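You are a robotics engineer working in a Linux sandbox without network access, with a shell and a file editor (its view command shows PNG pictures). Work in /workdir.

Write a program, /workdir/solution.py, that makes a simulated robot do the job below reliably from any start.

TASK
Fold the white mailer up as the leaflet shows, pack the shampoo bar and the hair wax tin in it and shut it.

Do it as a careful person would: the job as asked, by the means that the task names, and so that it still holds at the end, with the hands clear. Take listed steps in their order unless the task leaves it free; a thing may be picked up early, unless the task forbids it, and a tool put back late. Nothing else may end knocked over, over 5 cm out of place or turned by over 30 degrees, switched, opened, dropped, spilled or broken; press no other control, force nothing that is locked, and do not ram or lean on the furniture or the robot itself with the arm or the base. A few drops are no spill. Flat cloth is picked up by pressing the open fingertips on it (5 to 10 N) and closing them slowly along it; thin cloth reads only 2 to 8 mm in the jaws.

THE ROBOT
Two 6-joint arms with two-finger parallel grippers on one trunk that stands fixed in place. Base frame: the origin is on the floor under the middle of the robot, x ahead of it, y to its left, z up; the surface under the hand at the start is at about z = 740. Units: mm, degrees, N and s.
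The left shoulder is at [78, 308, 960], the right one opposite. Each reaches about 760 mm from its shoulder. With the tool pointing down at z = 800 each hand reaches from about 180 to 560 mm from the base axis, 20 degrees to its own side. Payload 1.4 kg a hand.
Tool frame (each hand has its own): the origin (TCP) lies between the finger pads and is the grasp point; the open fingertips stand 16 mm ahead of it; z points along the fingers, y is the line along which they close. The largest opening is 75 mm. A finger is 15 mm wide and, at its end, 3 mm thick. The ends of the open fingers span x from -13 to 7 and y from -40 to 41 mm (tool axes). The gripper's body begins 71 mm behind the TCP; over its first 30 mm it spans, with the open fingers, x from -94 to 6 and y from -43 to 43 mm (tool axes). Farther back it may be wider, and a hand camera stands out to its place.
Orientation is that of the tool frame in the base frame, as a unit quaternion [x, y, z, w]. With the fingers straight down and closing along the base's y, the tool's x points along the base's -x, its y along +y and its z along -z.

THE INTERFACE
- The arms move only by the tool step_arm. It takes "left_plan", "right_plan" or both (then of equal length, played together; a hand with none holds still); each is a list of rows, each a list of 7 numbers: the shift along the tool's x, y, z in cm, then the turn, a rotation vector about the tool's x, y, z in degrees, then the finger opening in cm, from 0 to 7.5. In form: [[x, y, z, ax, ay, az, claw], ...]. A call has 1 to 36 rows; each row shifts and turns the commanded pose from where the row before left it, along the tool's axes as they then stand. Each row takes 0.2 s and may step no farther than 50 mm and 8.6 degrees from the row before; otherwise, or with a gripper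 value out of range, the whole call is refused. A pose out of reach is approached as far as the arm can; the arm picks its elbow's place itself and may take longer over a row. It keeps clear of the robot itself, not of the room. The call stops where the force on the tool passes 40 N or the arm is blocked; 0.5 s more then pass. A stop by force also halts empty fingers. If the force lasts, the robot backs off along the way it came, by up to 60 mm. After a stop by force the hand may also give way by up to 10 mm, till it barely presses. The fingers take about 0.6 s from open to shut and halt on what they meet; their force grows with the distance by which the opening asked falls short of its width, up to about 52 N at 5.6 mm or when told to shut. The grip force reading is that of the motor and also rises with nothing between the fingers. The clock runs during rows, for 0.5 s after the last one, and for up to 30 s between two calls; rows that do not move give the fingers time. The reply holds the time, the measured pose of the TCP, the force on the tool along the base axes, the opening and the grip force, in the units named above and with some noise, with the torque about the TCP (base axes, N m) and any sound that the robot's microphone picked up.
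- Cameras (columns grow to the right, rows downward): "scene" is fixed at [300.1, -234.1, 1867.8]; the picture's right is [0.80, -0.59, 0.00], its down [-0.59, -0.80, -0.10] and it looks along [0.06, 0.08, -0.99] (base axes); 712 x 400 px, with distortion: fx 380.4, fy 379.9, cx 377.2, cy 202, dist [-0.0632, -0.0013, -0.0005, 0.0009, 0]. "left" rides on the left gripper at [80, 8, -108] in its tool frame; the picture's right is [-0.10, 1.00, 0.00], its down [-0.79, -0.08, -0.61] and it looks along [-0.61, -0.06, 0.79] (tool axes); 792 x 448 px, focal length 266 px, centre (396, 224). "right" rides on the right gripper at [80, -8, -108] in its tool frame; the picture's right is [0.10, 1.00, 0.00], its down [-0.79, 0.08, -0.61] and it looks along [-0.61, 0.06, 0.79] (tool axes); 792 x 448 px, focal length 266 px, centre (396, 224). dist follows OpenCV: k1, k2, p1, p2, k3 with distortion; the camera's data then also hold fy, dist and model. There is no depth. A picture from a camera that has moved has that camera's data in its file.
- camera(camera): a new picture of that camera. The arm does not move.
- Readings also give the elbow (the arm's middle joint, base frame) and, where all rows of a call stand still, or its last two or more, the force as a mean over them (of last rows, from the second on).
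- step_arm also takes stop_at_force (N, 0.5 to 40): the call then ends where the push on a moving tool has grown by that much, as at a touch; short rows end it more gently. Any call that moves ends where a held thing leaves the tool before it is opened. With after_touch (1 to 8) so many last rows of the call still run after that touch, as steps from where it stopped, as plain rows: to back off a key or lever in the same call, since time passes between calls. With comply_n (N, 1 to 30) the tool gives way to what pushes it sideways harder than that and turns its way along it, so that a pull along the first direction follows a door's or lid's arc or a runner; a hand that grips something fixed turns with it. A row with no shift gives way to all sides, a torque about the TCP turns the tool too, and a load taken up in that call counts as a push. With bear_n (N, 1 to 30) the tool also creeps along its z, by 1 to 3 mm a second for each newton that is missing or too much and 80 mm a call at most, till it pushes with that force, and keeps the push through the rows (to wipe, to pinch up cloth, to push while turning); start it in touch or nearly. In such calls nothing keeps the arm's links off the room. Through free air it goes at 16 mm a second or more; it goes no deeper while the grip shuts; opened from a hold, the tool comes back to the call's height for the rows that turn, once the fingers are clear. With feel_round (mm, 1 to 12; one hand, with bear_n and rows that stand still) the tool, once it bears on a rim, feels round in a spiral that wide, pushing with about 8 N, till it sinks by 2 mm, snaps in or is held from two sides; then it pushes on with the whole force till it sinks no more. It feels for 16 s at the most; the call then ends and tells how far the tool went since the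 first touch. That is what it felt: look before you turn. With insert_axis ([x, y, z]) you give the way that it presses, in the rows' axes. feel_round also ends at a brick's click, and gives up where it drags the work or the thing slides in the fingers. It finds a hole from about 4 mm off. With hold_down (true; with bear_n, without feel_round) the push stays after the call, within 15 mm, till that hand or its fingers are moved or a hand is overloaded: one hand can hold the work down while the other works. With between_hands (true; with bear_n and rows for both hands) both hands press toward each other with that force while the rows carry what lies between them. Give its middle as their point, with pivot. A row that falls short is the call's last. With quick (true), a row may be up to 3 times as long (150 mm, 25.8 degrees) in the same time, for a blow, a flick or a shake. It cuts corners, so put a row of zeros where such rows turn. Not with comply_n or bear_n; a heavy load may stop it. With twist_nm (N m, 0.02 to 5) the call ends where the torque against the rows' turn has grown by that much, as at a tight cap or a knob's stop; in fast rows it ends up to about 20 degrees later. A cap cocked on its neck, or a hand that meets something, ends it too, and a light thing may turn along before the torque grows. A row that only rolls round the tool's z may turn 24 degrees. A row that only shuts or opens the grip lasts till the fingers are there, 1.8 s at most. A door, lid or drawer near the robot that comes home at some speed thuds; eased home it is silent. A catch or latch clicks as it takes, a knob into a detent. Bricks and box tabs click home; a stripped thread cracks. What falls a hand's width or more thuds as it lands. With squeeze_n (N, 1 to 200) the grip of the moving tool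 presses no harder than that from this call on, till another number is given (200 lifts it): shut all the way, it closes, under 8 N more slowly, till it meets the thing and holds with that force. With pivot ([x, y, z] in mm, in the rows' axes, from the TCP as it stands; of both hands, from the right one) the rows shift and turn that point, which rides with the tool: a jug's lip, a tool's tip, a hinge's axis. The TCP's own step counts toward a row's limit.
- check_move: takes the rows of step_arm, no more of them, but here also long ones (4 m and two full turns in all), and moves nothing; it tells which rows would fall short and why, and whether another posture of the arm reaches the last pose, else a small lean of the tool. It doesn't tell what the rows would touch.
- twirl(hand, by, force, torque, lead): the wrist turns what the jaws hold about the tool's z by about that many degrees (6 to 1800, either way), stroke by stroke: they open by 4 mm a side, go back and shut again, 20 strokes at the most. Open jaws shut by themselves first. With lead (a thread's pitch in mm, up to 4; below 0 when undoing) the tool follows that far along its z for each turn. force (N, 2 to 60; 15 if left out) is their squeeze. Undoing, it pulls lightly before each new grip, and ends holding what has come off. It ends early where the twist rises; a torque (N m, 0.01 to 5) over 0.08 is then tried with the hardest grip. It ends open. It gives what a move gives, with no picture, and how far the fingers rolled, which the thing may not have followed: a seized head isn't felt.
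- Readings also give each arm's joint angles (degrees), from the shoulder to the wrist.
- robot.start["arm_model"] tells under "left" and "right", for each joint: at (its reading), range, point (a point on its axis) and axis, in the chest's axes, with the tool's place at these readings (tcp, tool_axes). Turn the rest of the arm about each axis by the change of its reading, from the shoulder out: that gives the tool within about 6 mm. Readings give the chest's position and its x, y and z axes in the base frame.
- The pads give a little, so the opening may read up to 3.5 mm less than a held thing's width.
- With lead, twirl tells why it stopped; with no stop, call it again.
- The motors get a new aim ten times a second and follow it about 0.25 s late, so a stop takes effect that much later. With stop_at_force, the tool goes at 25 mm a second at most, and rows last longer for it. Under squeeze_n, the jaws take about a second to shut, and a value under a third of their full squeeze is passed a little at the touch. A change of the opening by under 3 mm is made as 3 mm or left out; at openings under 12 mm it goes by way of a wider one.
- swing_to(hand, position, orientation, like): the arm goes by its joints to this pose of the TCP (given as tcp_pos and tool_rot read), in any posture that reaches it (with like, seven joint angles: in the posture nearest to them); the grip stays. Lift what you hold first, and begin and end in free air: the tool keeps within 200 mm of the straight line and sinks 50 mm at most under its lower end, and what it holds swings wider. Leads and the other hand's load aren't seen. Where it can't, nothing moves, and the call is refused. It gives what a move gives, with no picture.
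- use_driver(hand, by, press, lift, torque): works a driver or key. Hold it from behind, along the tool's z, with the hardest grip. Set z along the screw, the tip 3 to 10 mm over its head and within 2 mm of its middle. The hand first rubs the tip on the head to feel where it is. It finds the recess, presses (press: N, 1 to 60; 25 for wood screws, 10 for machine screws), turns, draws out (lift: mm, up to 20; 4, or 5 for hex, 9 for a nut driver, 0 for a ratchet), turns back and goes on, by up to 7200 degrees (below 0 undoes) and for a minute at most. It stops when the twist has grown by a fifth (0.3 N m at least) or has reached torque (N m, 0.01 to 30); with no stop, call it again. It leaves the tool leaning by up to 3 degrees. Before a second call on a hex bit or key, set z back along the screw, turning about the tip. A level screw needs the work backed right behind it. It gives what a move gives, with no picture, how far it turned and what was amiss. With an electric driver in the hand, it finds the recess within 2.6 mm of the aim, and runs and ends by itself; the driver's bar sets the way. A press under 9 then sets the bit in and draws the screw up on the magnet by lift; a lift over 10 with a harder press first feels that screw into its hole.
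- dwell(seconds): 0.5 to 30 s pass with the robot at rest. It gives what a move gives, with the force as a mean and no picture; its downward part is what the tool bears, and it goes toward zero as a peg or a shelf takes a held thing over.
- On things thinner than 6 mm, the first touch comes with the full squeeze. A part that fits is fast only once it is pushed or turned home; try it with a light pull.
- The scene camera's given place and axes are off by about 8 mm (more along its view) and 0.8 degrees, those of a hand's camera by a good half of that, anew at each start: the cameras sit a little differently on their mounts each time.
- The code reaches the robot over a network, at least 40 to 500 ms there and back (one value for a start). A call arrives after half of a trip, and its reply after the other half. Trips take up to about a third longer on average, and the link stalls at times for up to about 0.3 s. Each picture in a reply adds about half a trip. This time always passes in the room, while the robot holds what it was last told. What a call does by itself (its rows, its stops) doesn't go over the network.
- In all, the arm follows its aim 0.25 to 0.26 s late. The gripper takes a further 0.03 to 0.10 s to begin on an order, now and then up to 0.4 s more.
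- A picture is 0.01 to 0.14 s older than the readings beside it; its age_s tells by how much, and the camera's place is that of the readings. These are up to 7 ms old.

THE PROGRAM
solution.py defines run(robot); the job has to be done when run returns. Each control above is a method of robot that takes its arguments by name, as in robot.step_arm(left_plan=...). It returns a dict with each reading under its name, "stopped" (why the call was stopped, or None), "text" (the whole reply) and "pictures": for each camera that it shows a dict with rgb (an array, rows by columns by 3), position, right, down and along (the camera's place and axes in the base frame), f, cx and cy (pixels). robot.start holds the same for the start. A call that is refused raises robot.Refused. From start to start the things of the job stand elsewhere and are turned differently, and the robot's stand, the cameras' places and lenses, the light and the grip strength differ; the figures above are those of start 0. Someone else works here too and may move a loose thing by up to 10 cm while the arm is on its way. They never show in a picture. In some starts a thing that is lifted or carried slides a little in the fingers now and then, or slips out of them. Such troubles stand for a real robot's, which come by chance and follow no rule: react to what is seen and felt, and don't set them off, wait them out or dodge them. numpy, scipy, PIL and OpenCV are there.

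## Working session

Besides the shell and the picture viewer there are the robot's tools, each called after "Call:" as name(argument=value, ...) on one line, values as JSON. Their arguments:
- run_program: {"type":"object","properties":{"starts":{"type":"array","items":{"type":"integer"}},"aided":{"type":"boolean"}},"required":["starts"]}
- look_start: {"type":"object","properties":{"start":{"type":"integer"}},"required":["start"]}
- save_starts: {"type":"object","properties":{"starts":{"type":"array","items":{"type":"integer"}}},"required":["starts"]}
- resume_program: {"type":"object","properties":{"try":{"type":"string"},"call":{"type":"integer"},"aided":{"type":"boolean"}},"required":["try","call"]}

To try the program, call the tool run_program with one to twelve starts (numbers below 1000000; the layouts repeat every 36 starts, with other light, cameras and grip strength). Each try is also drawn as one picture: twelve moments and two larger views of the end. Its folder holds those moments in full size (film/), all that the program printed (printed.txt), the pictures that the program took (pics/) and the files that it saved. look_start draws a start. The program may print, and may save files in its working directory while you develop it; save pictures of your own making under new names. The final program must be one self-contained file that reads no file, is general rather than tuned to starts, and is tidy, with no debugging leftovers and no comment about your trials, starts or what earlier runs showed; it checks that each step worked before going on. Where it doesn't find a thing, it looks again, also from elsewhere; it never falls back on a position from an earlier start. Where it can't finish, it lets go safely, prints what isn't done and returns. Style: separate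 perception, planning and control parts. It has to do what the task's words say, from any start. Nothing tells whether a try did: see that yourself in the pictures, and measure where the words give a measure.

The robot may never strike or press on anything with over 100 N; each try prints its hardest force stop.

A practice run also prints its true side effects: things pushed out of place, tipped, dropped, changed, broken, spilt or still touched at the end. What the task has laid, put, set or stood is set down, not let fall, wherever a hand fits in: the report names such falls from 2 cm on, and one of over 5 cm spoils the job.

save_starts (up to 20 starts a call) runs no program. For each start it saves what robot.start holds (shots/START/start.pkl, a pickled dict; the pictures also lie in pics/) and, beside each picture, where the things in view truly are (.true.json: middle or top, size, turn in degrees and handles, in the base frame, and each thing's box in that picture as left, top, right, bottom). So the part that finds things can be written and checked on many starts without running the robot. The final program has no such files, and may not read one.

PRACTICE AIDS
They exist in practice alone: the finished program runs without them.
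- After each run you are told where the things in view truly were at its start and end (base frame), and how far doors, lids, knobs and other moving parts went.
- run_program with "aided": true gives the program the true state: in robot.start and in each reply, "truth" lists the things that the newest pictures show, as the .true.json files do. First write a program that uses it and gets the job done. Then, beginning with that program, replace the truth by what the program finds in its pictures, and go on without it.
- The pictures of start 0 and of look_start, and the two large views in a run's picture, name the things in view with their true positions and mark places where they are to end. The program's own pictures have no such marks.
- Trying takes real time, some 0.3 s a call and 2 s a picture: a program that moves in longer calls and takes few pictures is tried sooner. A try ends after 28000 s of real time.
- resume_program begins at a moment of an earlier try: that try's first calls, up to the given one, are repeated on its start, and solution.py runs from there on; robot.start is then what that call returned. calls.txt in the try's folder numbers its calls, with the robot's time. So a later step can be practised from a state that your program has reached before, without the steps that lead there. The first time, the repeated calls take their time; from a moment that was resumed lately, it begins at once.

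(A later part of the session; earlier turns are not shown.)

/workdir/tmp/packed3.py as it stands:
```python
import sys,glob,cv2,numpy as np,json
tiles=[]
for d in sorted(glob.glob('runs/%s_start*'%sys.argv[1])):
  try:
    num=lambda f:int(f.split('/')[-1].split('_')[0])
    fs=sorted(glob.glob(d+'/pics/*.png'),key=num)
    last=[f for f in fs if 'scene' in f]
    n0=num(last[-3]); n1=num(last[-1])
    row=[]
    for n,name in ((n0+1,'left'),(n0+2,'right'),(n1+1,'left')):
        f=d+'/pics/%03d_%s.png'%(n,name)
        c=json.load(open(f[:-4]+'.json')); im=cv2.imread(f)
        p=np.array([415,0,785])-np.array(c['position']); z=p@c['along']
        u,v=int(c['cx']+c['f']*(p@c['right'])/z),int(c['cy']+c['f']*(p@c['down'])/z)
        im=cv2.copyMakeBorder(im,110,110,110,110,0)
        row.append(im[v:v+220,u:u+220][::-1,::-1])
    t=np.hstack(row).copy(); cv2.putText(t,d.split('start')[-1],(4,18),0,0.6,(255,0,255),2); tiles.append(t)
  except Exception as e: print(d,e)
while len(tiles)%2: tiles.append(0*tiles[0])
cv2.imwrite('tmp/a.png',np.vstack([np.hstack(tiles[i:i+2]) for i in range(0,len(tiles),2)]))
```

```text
truly, at the start (base frame, mm): white mailer middle [480.0, -58.0, 741.0], turned 180.0 degrees; shampoo bar middle [527.0, 154.0, 750.0], turned -16.0 degrees; white mailer inside top [480.0, -62.0, 743.0], turned 180.0 degrees; hair wax tin middle [380.0, -459.0, 749.0], turned 34.0 degrees; white mailer right back ear middle [377.0, -138.0, 741.0], turned to 0.0 degrees (shut 90.0, open 0.0); white mailer right lid wing middle [385.0, -220.0, 741.0], turned to 0.0 degrees (shut 90.0, open 0.0); white mailer right inner wall middle [299.0, -57.0, 741.0], turned to -0.0 degrees (shut 90.0, open 0.0); white mailer right wall top middle [332.0, -57.0, 741.0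], turned to -0.0 degrees (shut 90.0, open 0.0); white mailer right outer wall middle [366.0, -58.0, 741.0], turned to -0.0 degrees (shut 90.0, open 0.0); white mailer back wall middle [480.0, -140.0, 741.0], turned to -0.0 degrees (shut 90.0, open 0.0); white mailer lid middle [479.0, -220.0, 741.0], turned to -0.0 degrees (shut 90.0, open 0.0); white mailer right front ear middle [378.0, 23.0, 741.0], turned to -0.0 degrees (shut 90.0, open 0.0); white mailer tuck flap middle [479.0, -297.0, 741.0], turned to -0.0 degrees (shut 90.0, open 0.0); white mailer front wall middle [480.0, 24.0, 741.0], turned to 0.0 degrees (shut 90.0, open 0.0); white mailer left lid wing middle [574.0, -221.0, 741.0], turned to 0.0 degrees (shut 90.0, open 0.0); white mailer left back ear middle [582.0, -139.0, 741.0], turned to 0.0 degrees (shut 90.0, open 0.0)
truly, at the end (base frame, mm): white mailer left wall top middle [412.0, 83.0, 802.0], turned to 94.1 degrees (shut 90.0, open 0.0); white mailer right wall top middle [416.0, -77.0, 802.0], turned to 94.0 degrees (shut 90.0, open 0.0); white mailer left outer wall middle [412.0, 87.0, 772.0], turned to 89.6 degrees (shut 90.0, open 0.0); white mailer left inner wall middle [412.0, 80.0, 772.0], turned to 85.2 degrees (shut 90.0, open 0.0); white mailer left lid wing middle [414.0, 76.0, 778.0], turned to 89.1 degrees (shut 90.0, open 0.0); white mailer right outer wall middle [416.0, -80.0, 772.0], turned to 89.6 degrees (shut 90.0, open 0.0); white mailer right inner wall middle [416.0, -73.0, 772.0], turned to 85.3 degrees (shut 90.0, open 0.0); white mailer right lid wing middle [417.0, -69.0, 778.0], turned to 89.2 degrees (shut 90.0, open 0.0); white mailer lid middle [415.0, 3.0, 800.0], turned to 91.4 degrees (shut 90.0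, open 0.0); white mailer front wall middle [362.0, 2.0, 772.0], turned to 89.3 degrees (shut 90.0, open 0.0); white mailer back wall middle [465.0, 4.0, 772.0], turned to 91.1 degrees (shut 90.0, open 0.0)
truly, parts that move: white mailer right back ear turns from 90 (shut) to 0 (open) degrees: 0 at the start, -23.4 to 167.4 on the way, 89.5 at the end; white mailer right lid wing turns from 90 (shut) to 0 (open) degrees: 0 at the start, -0.3 to 150.4 on the way, 89.2 at the end; white mailer right inner wall turns from 90 (shut) to 0 (open) degrees: -0 at the start, -0 to 108.4 on the way, 85.3 at the end; white mailer right wall top turns from 90 (shut) to 0 (open) degrees: -0 at the start, -0 to 98.9 on the way, 94 at the end; white mailer right outer wall turns from 90 (shut) to 0 (open) degrees: -0 at the start, -0 to 90.5 on the way, 89.6 at the end; white mailer back wall turns from 90 (shut) to 0 (open) degrees: -0 at the start, -0 to 144.8 on the way, 91.1 at the end; white mailer lid turns from 90 (shut) to 0 (open) degrees: -0 at the start, -20.1 to 91.5 on the way, 91.4 at the end; white mailer right front ear turns from 90 (shut) to 0 (open) degrees: -0 at the start, -11.8 to 166.3 on the way, 89.5 at the end
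The mailer is folded, packed and shut.

start 253: the program ran to its end; ended at 967 s after 545 calls; force stops 0; side effects: none; picture: runs/112_start253/film.png
truly, at the start (base frame, mm): white mailer middle [438.0, -46.0, 741.0], turned -85.0 degrees; shampoo bar middle [620.0, 158.0, 750.0], turned 40.0 degrees; white mailer inside top [442.0, -45.0, 743.0], turned -85.0 degrees; hair wax tin middle [585.0, -242.0, 749.0], turned 14.0 degrees; white mailer right inner wall middle [455.0, -226.0, 741.0], turned to -0.0 degrees (shut 90.0, open 0.0); white mailer right front ear middle [368.0, -155.0, 741.0], turned to -0.0 degrees (shut 90.0, open 0.0); white mailer right wall top middle [452.0, -193.0, 741.0], turned to -0.0 degrees (shut 90.0, open 0.0); white mailer left inner wall middle [422.0, 134.0, 741.0], turned to -0.0 degrees (shut 90.0, open 0.0); white mailer right outer wall middle [449.0, -159.0, 741.0], turned to -0.0 degrees (shut 90.0, open 0.0)
truly, at the end (base frame, mm): white mailer right wall top middle [415.0, -84.0, 802.0], turned to 94.1 degrees (shut 90.0, open 0.0); white mailer left wall top middle [415.0, 76.0, 802.0], turned to 93.9 degrees (shut 90.0, open 0.0); white mailer right outer wall middle [415.0, -88.0, 772.0], turned to 89.6 degrees (shut 90.0, open 0.0); white mailer left outer wall middle [415.0, 79.0, 772.0], turned to 89.6 degrees (shut 90.0, open 0.0); white mailer right inner wall middle [415.0, -80.0, 772.0], turned to 85.2 degrees (shut 90.0, open 0.0); white mailer right lid wing middle [417.0, -76.0, 778.0], turned to 89.0 degrees (shut 90.0, open 0.0); white mailer left inner wall middle [415.0, 72.0, 772.0], turned to 85.4 degrees (shut 90.0, open 0.0); white mailer left lid wing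 middle [416.0, 68.0, 778.0], turned to 89.0 degrees (shut 90.0, open 0.0); white mailer lid middle [415.0, -4.0, 800.0], turned to 91.4 degrees (shut 90.0, open 0.0); white mailer front wall middle [363.0, -4.0, 772.0], turned to 89.3 degrees (shut 90.0, open 0.0); white mailer tuck flap middle [366.0, -4.0, 771.0], turned to 88.1 degrees (shut 90.0, open 0.0); white mailer back wall middle [466.0, -4.0, 772.0], turned to 91.1 degrees (shut 90.0, open 0.0)
truly, parts that move: white mailer right inner wall turns from 90 (shut) to 0 (open) degrees: -0 at the start, -0 to 109.8 on the way, 85.2 at the end; white mailer right front ear turns from 90 (shut) to 0 (open) degrees: -0 at the start, -11.5 to 164.2 on the way, 90 at the end; white mailer right wall top turns from 90 (shut) to 0 (open) degrees: -0 at the start, -0 to 98.9 on the way, 94.1 at the end; white mailer left inner wall turns from 90 (shut) to 0 (open) degrees: -0 at the start, -0 to 114 on the way, 85.4 at the end; white mailer right outer wall turns from 90 (shut) to 0 (open) degrees: -0 at the start, -0 to 90.5 on the way, 89.6 at the end; white mailer left wall top turns from 90 (shut) to 0 (open) degrees: -0 at the start, -0 to 97.4 on the way, 93.9 at the end; white mailer right back ear turns from 90 (shut) to 0 (open) degrees: 0 at the start, -21.5 to 166.1 on the way, 90 at the end; white mailer front wall turns from 90 (shut) to 0 (open) degrees: 0 at the start, 0 to 140.4 on the way, 89.3 at the end
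The mailer is folded, packed and shut.

start 254: the program ran to its end; ended at 1046 s after 607 calls; force stops 0; side effects: none; picture: runs/112_start254/film.png
truly, at the start (base frame, mm): white mailer middle [476.0, 48.0, 741.0], turned -56.0 degrees; shampoo bar middle [521.0, 404.0, 750.0], turned 46.0 degrees; white mailer inside top [480.0, 51.0, 743.0], turned -56.0 degrees; hair wax tin middle [539.0, -269.0, 749.0], turned -123.0 degrees; white mailer front wall middle [409.0, 2.0, 741.0], turned to 0.0 degrees (shut 90.0, open 0.0); white mailer right front ear middle [467.0, -82.0, 741.0], turned to -0.0 degrees (shut 90.0, open 0.0); white mailer left front ear middle [352.0, 88.0, 741.0], turned to -0.0 degrees (shut 90.0, open 0.0); white mailer right outer wall middle [540.0, -46.0, 741.0], turned to -0.0 degrees (shut 90.0, open 0.0); white mailer right wall top middle [560.0, -74.0, 741.0], turned to -0.0 degrees (shut 90.0, open 0.0); white mailer right inner wall middle [578.0, -101.0, 741.0], turned to -0.0 degrees (shut 90.0, open 0.0); white mailer left outer wall middle [412.0, 143.0, 741.0], turned to -0.0 degrees (shut 90.0, open 0.0); white mailer left wall top middle [393.0, 171.0, 741.0], turned to -0.0 degrees (shut 90.0, open 0.0); white mailer back wall middle [544.0, 95.0, 741.0], turned to -0.0 degrees (shut 90.0, open 0.0); white mailer right back ear middle [601.0, 9.0, 741.0], turned to 0.0 degrees (shut 90.0, open 0.0); white mailer left inner wall middle [374.0, 198.0, 741.0], turned to -0.0 degrees (shut 90.0, open 0.0); white mailer left back ear middle [485.0, 178.0, 741.0], turned to 0.0 degrees (shut 90.0, open 0.0)
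truly, at the end (base frame, mm): white mailer right wall top middle [405.0, -84.0, 802.0], turned to 94.1 degrees (shut 90.0, open 0.0); white mailer left wall top middle [406.0, 76.0, 802.0], turned to 93.9 degrees (shut 90.0, open 0.0); white mailer right outer wall middle [405.0, -87.0, 772.0], turned to 89.6 degrees (shut 90.0, open 0.0); white mailer left outer wall middle [406.0, 80.0, 772.0], turned to 89.6 degrees (shut 90.0, open 0.0); white mailer right inner wall middle [405.0, -80.0, 772.0], turned to 85.3 degrees (shut 90.0, open 0.0); white mailer right lid wing middle [407.0, -76.0, 778.0], turned to 89.0 degrees (shut 90.0, open 0.0); white mailer left inner wall middle [406.0, 73.0, 772.0], turned to 85.4 degrees (shut 90.0, open 0.0); white mailer left lid wing middle [408.0, 68.0, 778.0], turned to 89.0 degrees (shut 90.0, open 0.0); white mailer lid middle [406.0, -4.0, 800.0], turned to 91.4 degrees (shut 90.0, open 0.0); white mailer front wall middle [354.0, -4.0, 772.0], turned to 89.3 degrees (shut 90.0, open 0.0); white mailer back wall middle [457.0, -4.0, 772.0], turned to 91.1 degrees (shut 90.0, open 0.0)
truly, parts that move: white mailer front wall turns from 90 (shut) to 0 (open) degrees: 0 at the start, 0 to 139.1 on the way, 89.3 at the end; white mailer right front ear turns from 90 (shut) to 0 (open) degrees: -0 at the start, -8.7 to 164 on the way, 89.6 at the end; white mailer left front ear turns from 90 (shut) to 0 (open) degrees: -0 at the start, -8.7 to 161.5 on the way, 89.4 at the end; white mailer right outer wall turns from 90 (shut) to 0 (open) degrees: -0 at the start, -0 to 90.5 on the way, 89.6 at the end; white mailer right wall top turns from 90 (shut) to 0 (open) degrees: -0 at the start, -0 to 98.9 on the way, 94.1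 at the end; white mailer right inner wall turns from 90 (shut) to 0 (open) degrees: -0 at the start, -0 to 110.2 on the way, 85.3 at the end; white mailer left outer wall turns from 90 (shut) to 0 (open) degrees: -0 at the start, -0 to 90.5 on the way, 89.6 at the end; white mailer left wall top turns from 90 (shut) to 0 (open) degrees: -0 at the start, -0 to 95.5 on the way, 93.9 at the end
The mailer is folded, packed and shut.

start 255: the program ran to its end; ended at 1243 s after 619 calls; force stops 0; side effects: none; picture: runs/112_start255/film.png
truly, at the start (base frame, mm): white mailer middle [510.0, 78.0, 741.0], turned 71.0 degrees; shampoo bar middle [416.0, 330.0, 750.0], turned 156.0 degrees; white mailer inside top [506.0, 79.0, 743.0], turned 71.0 degrees; hair wax tin middle [341.0, -192.0, 749.0], turned -88.0 degrees; white mailer right lid wing middle [386.0, 219.0, 741.0], turned to 0.0 degrees (shut 90.0, open 0.0); white mailer tuck flap middle [283.0, 154.0, 741.0], turned to -0.0 degrees (shut 90.0, open 0.0); white mailer left inner wall middle [452.0, -94.0, 741.0], turned to -0.0 degrees (shut 90.0, open 0.0); white mailer right back ear middle [466.0, 200.0, 741.0], turned to 0.0 degrees (shut 90.0, open 0.0)
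truly, at the end (base frame, mm): white mailer right wall top middle [414.0, -86.0, 802.0], turned to 94.1 degrees (shut 90.0, open 0.0); white mailer right outer wall middle [414.0, -89.0, 772.0], turned to 89.6 degrees (shut 90.0, open 0.0); white mailer left wall top middle [415.0, 75.0, 802.0], turned to 94.1 degrees (shut 90.0, open 0.0); white mailer right inner wall middle [414.0, -82.0, 772.0], turned to 85.2 degrees (shut 90.0, open 0.0); white mailer right lid wing middle [416.0, -77.0, 778.0], turned to 90.7 degrees (shut 90.0, open 0.0); white mailer left outer wall middle [415.0, 78.0, 772.0], turned to 89.6 degrees (shut 90.0, open 0.0); white mailer left inner wall middle [415.0, 71.0, 772.0], turned to 85.2 degrees (shut 90.0, open 0.0); white mailer left lid wing middle [417.0, 67.0, 778.0], turned to 89.0 degrees (shut 90.0, open 0.0); white mailer lid middle [415.0, -6.0, 800.0], turned to 91.5 degrees (shut 90.0, open 0.0); white mailer front wall middle [363.0, -5.0, 772.0], turned to 89.3 degrees (shut 90.0, open 0.0); white mailer back wall middle [466.0, -6.0, 772.0], turned to 91.1 degrees (shut 90.0, open 0.0)
truly, parts that move: white mailer right lid wing turns from 90 (shut) to 0 (open) degrees: 0 at the start, -1.5 to 153.2 on the way, 90.7 at the end; white mailer tuck flap turns from 90 (shut) to 0 (open) degrees: -0 at the start, -1.2 to 122 on the way, 88.1 at the end; white mailer left inner wall turns from 90 (shut) to 0 (open) degrees: -0 at the start, -0 to 111.1 on the way, 85.2 at the end; white mailer right back ear turns from 90 (shut) to 0 (open) degrees: 0 at the start, -20.3 to 172 on the way, 90 at the end; white mailer lid turns from 90 (shut) to 0 (open) degrees: -0 at the start, -22.4 to 91.5 on the way, 91.5 at the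 end; white mailer right inner wall turns from 90 (shut) to 0 (open) degrees: -0 at the start, -0 to 111.3 on the way, 85.2 at the end; white mailer back wall turns from 90 (shut) to 0 (open) degrees: -0 at the start, -0 to 143.7 on the way, 91.1 at the end; white mailer right wall top turns from 90 (shut) to 0 (open) degrees: -0 at the start, -0 to 98.8 on the way, 94.1 at the end
Trouble when trying to make room on the right: stopped in row 7 (right hand): the held thing left the tool; the commanded pose is now the measured one.
Trouble when trying to make room on the right: stopped in row 6 (right hand): the held thing left the tool; the commanded pose is now the measured one.
The mailer is folded, packed and shut.

start 256: the program ran to its end; ended at 1184 s after 559 calls; force stops 1, the hardest at 40 N; side effects: none; picture: runs/112_start256/film.png
truly, at the start (base frame, mm): white mailer middle [456.0, 20.0, 741.0], turned -148.0 degrees; shampoo bar middle [330.0, 271.0, 750.0], turned -54.0 degrees; white mailer inside top [458.0, 17.0, 743.0], turned -148.0 degrees; hair wax tin middle [370.0, -248.0, 749.0], turned -161.0 degrees; white mailer right front ear middle [326.0, 33.0, 741.0], turned to -0.0 degrees (shut 90.0, open 0.0); white mailer front wall middle [412.0, 89.0, 741.0], turned to 0.0 degrees (shut 90.0, open 0.0); white mailer right outer wall middle [360.0, -41.0, 741.0], turned to -0.0 degrees (shut 90.0, open 0.0); white mailer left front ear middle [499.0, 143.0, 741.0], turned to -0.0 degrees (shut 90.0, open 0.0); white mailer right wall top middle [331.0, -59.0, 741.0], turned to -0.0 degrees (shut 90.0, open 0.0); white mailer right inner wall middle [304.0, -77.0, 741.0], turned to -0.0 degrees (shut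 90.0, open 0.0); white mailer left outer wall middle [552.0, 81.0, 741.0], turned to -0.0 degrees (shut 90.0, open 0.0); white mailer right back ear middle [413.0, -103.0, 741.0], turned to 0.0 degrees (shut 90.0, open 0.0); white mailer back wall middle [500.0, -49.0, 741.0], turned to -0.0 degrees (shut 90.0, open 0.0); white mailer left wall top middle [581.0, 100.0, 741.0], turned to -0.0 degrees (shut 90.0, open 0.0); white mailer left inner wall middle [609.0, 117.0, 741.0], turned to -0.0 degrees (shut 90.0, open 0.0); white mailer left back ear middle [586.0, 7.0, 741.0], turned to 0.0 degrees (shut 90.0, open 0.0)
truly, at the end (base frame, mm): white mailer right wall top middle [412.0, -84.0, 802.0], turned to 94.1 degrees (shut 90.0, open 0.0); white mailer left wall top middle [413.0, 77.0, 802.0], turned to 94.2 degrees (shut 90.0, open 0.0); white mailer right outer wall middle [412.0, -87.0, 772.0], turned to 89.6 degrees (shut 90.0, open 0.0); white mailer left outer wall middle [413.0, 80.0, 772.0], turned to 89.6 degrees (shut 90.0, open 0.0); white mailer right inner wall middle [412.0, -80.0, 772.0], turned to 85.2 degrees (shut 90.0, open 0.0); white mailer right lid wing middle [413.0, -75.0, 778.0], turned to 90.7 degrees (shut 90.0, open 0.0); white mailer left inner wall middle [413.0, 73.0, 772.0], turned to 85.1 degrees (shut 90.0, open 0.0); white mailer left lid wing middle [414.0, 69.0, 778.0], turned to 89.0 degrees (shut 90.0, open 0.0); white mailer lid middle [413.0, -3.0, 800.0], turned to 91.5 degrees (shut 90.0, open 0.0); white mailer front wall middle [360.0, -3.0, 772.0], turned to 89.3 degrees (shut 90.0, open 0.0); white mailer back wall middle [463.0, -4.0, 772.0], turned to 91.1 degrees (shut 90.0, open 0.0)
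truly, parts that move: white mailer right front ear turns from 90 (shut) to 0 (open) degrees: -0 at the start, -13.9 to 165.7 on the way, 90 at the end; white mailer front wall turns from 90 (shut) to 0 (open) degrees: 0 at the start, 0 to 141.5 on the way, 89.3 at the end; white mailer right outer wall turns from 90 (shut) to 0 (open) degrees: -0 at the start, -0 to 90.5 on the way, 89.6 at the end; white mailer left front ear turns from 90 (shut) to 0 (open) degrees: -0 at the start, -13.9 to 165.1 on the way, 89.4 at the end; white mailer right wall top turns from 90 (shut) to 0 (open) degrees: -0 at the start, -0 to 98.9 on the way, 94.1 at the end; white mailer right inner wall turns from 90 (shut) to 0 (open) degrees: -0 at the start, -0 to 110.6 on the way, 85.2 at the end; white mailer left outer wall turns from 90 (shut) to 0 (open) degrees: -0 at the start, -0 to 90.5 on the way, 89.6 at the end; white mailer right back ear turns from 90 (shut) to 0 (open) degrees: 0 at the start, -22 to 172 on the way, 90.1 at the end
The mailer is folded, packed and shut.

start 257: the program ran to its end; ended at 1004 s after 599 calls; force stops 0; side effects: none; picture: runs/112_start257/film.png
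truly, at the start (base frame, mm): white mailer middle [383.0, -21.0, 741.0], turned -159.0 degrees; shampoo bar middle [275.0, 219.0, 750.0], turned 174.0 degrees; white mailer inside top [384.0, -25.0, 743.0], turned -159.0 degrees; hair wax tin middle [477.0, -337.0, 749.0], turned 152.0 degrees; white mailer right back ear middle [315.0, -133.0, 741.0], turned to 0.0 degrees (shut 90.0, open 0.0); white mailer right lid wing middle [352.0, -206.0, 741.0], turned to 0.0 degrees (shut 90.0, open 0.0); white mailer right outer wall middle [276.0, -62.0, 741.0], turned to -0.0 degrees (shut 90.0, open 0.0); white mailer right wall top middle [244.0, -74.0, 741.0], turned to -0.0 degrees (shut 90.0, open 0.0); white mailer right inner wall middle [213.0, -85.0, 741.0], turned to -0.0 degrees (shut 90.0, open 0.0); white mailer back wall middle [412.0, -98.0, 741.0], turned to -0.0 degrees (shut 90.0, open 0.0); white mailer lid middle [440.0, -173.0, 741.0], turned to -0.0 degrees (shut 90.0, open 0.0); white mailer right front ear middle [258.0, 18.0, 741.0], turned to -0.0 degrees (shut 90.0, open 0.0); white mailer front wall middle [354.0, 55.0, 741.0], turned to 0.0 degrees (shut 90.0, open 0.0); white mailer tuck flap middle [467.0, -245.0, 741.0], turned to -0.0 degrees (shut 90.0, open 0.0); white mailer left back ear middle [507.0, -60.0, 741.0], turned to 0.0 degrees (shut 90.0, open 0.0); white mailer left lid wing middle [528.0, -140.0, 741.0], turned to 0.0 degrees (shut 90.0, open 0.0)
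truly, at the end (base frame, mm): white mailer left wall top middle [421.0, 88.0, 802.0], turned to 93.9 degrees (shut 90.0, open 0.0); white mailer right wall top middle [420.0, -72.0, 802.0], turned to 94.1 degrees (shut 90.0, open 0.0); white mailer left outer wall middle [421.0, 91.0, 772.0], turned to 89.6 degrees (shut 90.0, open 0.0); white mailer left inner wall middle [421.0, 84.0, 772.0], turned to 85.4 degrees (shut 90.0, open 0.0); white mailer left lid wing middle [423.0, 80.0, 778.0], turned to 89.0 degrees (shut 90.0, open 0.0); white mailer right outer wall middle [420.0, -76.0, 772.0], turned to 89.6 degrees (shut 90.0, open 0.0); white mailer right inner wall middle [420.0, -69.0, 772.0], turned to 85.2 degrees (shut 90.0, open 0.0); white mailer right lid wing middle [422.0, -64.0, 778.0], turned to 89.8 degrees (shut 90.0, open 0.0); white mailer lid middle [421.0, 8.0, 800.0], turned to 91.5 degrees (shut 90.0, open 0.0); white mailer front wall middle [369.0, 8.0, 772.0], turned to 89.3 degrees (shut 90.0, open 0.0); white mailer tuck flap middle [372.0, 8.0, 771.0], turned to 88.1 degrees (shut 90.0, open 0.0); white mailer back wall middle [472.0, 7.0, 772.0], turned to 91.1 degrees (shut 90.0, open 0.0)
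truly, parts that move: white mailer right back ear turns from 90 (shut) to 0 (open) degrees: 0 at the start, -18.5 to 171.2 on the way, 90 at the end; white mailer right lid wing turns from 90 (shut) to 0 (open) degrees: 0 at the start, -0.8 to 151.9 on the way, 89.8 at the end; white mailer right outer wall turns from 90 (shut) to 0 (open) degrees: -0 at the start, -0 to 90.5 on the way, 89.6 at the end; white mailer right wall top turns from 90 (shut) to 0 (open) degrees: -0 at the start, -0 to 98.8 on the way, 94.1 at the end; white mailer right inner wall turns from 90 (shut) to 0 (open) degrees: -0 at the start, -0 to 110.4 on the way, 85.2 at the end; white mailer back wall turns from 90 (shut) to 0 (open) degrees: -0 at the start, -0 to 143.1 on the way, 91.1 at the end; white mailer lid turns from 90 (shut) to 0 (open) degrees: -0 at the start, -22.1 to 91.5 on the way, 91.5 at the end; white mailer right front ear turns from 90 (shut) to 0 (open) degrees: -0 at the start, -11.8 to 165.3 on the way, 90 at the end
The mailer is folded, packed and shut.
```

```bash
cd /workdir && md5sum solution.py tmp/final_112.py && python3 tmp/packed3.py 112 && ls runs/112* | head -40 && python3 -c "import ast;ast.parse(open('solution.py').read());print('ok')" && grep -n -i -E "open\(|pickle|truth|imwrite|\.save|debug|TODO" solution.py
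```

```text
e58448eeb8d61308cb8d186f8e2bf959  solution.py
e58448eeb8d61308cb8d186f8e2bf959  tmp/final_112.py
runs/112_start246:
calls.txt
film
film.png
pics
printed.txt
solution.py

runs/112_start247:
calls.txt
film
film.png
pics
printed.txt
solution.py

runs/112_start248:
calls.txt
film
film.png
pics
printed.txt
solution.py

runs/112_start249:
calls.txt
film
film.png
pics
printed.txt
solution.py

runs/112_start250:
calls.txt
film
film.png
pics
printed.txt
solution.py

ok
```

View /workdir/tmp/a.png

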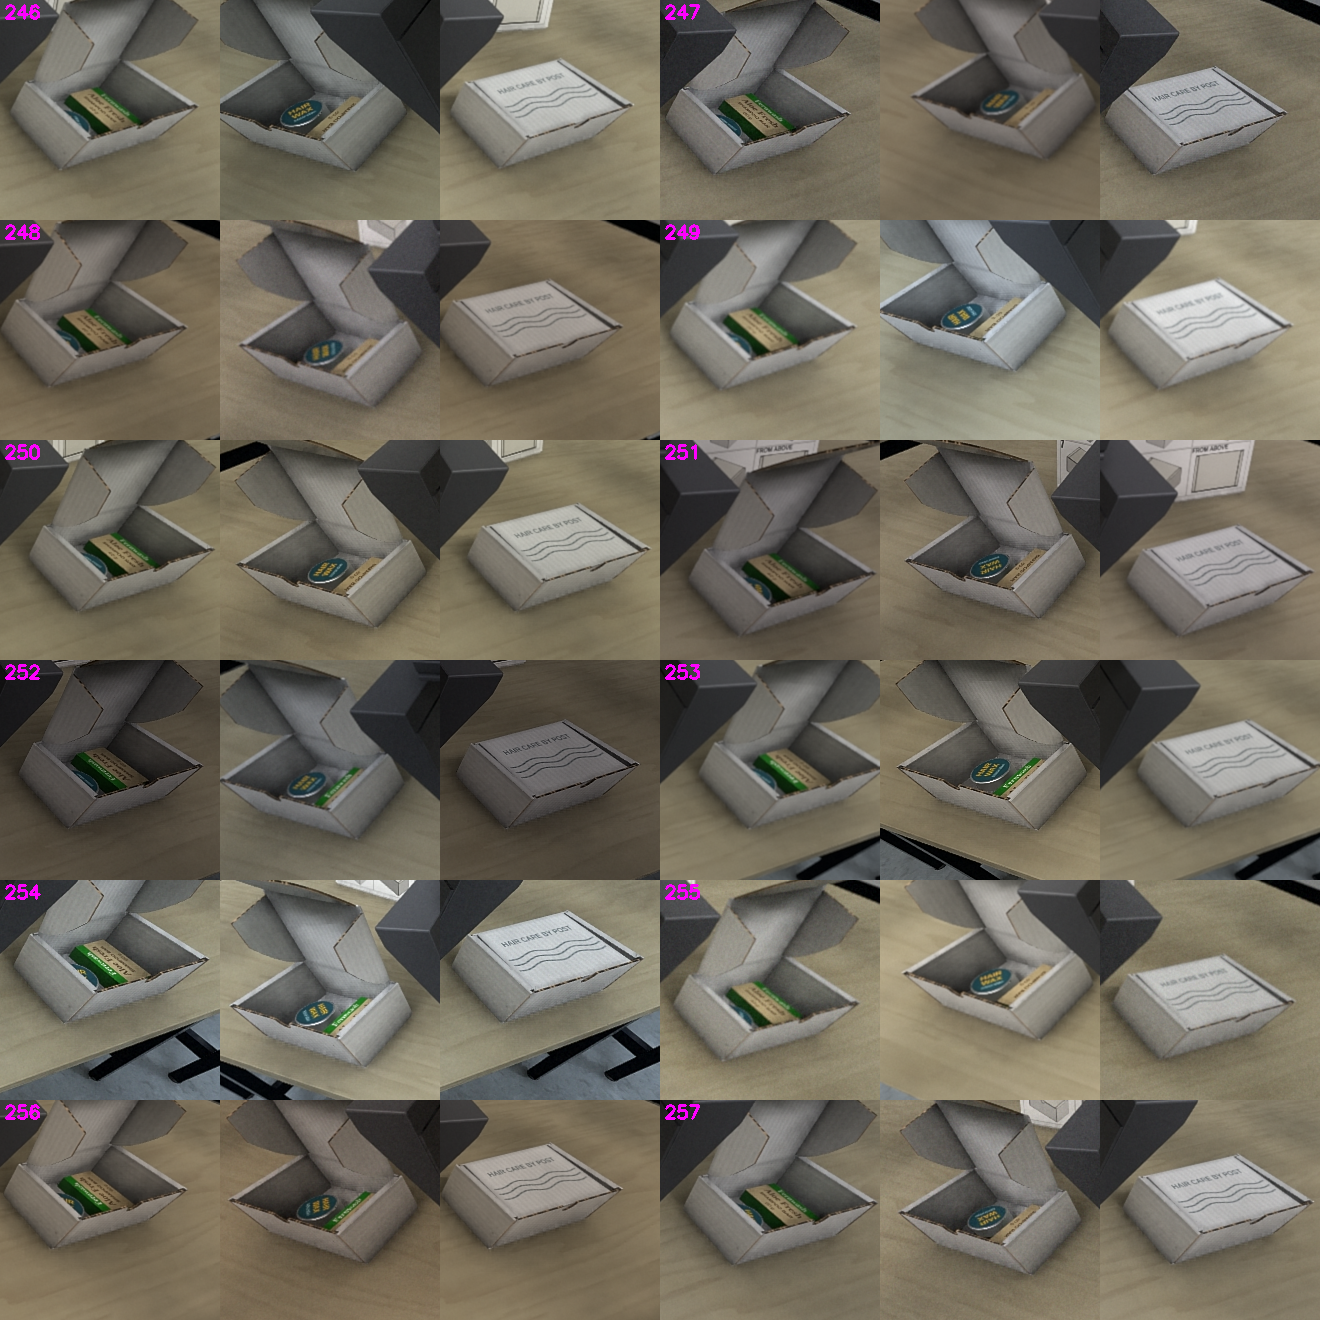

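```bash
cd /workdir && for s in $(seq 246 257); do echo "== $s"; cmp solution.py runs/112_start$s/solution.py; cat runs/112_start$s/printed.txt | tail -8; done; grep -n -i -E "stop" runs/112_start256/calls.txt | head -20
```

```text
== 246
The mailer is folded, packed and shut.
== 247
The mailer is folded, packed and shut.
== 248
The mailer is folded, packed and shut.
== 249
The mailer is folded, packed and shut.
== 250
The mailer is folded, packed and shut.
== 251
The mailer is folded, packed and shut.
== 252
The mailer is folded, packed and shut.
== 253
The mailer is folded, packed and shut.
== 254
The mailer is folded, packed and shut.
== 255
Trouble when trying to make room on the right: stopped in row 7 (right hand): the held thing left the tool; the commanded pose is now the measured one.
Trouble when trying to make room on the right: stopped in row 6 (right hand): the held thing left the tool; the commanded pose is now the measured one.
The mailer is folded, packed and shut.
== 256
The mailer is folded, packed and shut.
== 257
The mailer is folded, packed and shut.
```

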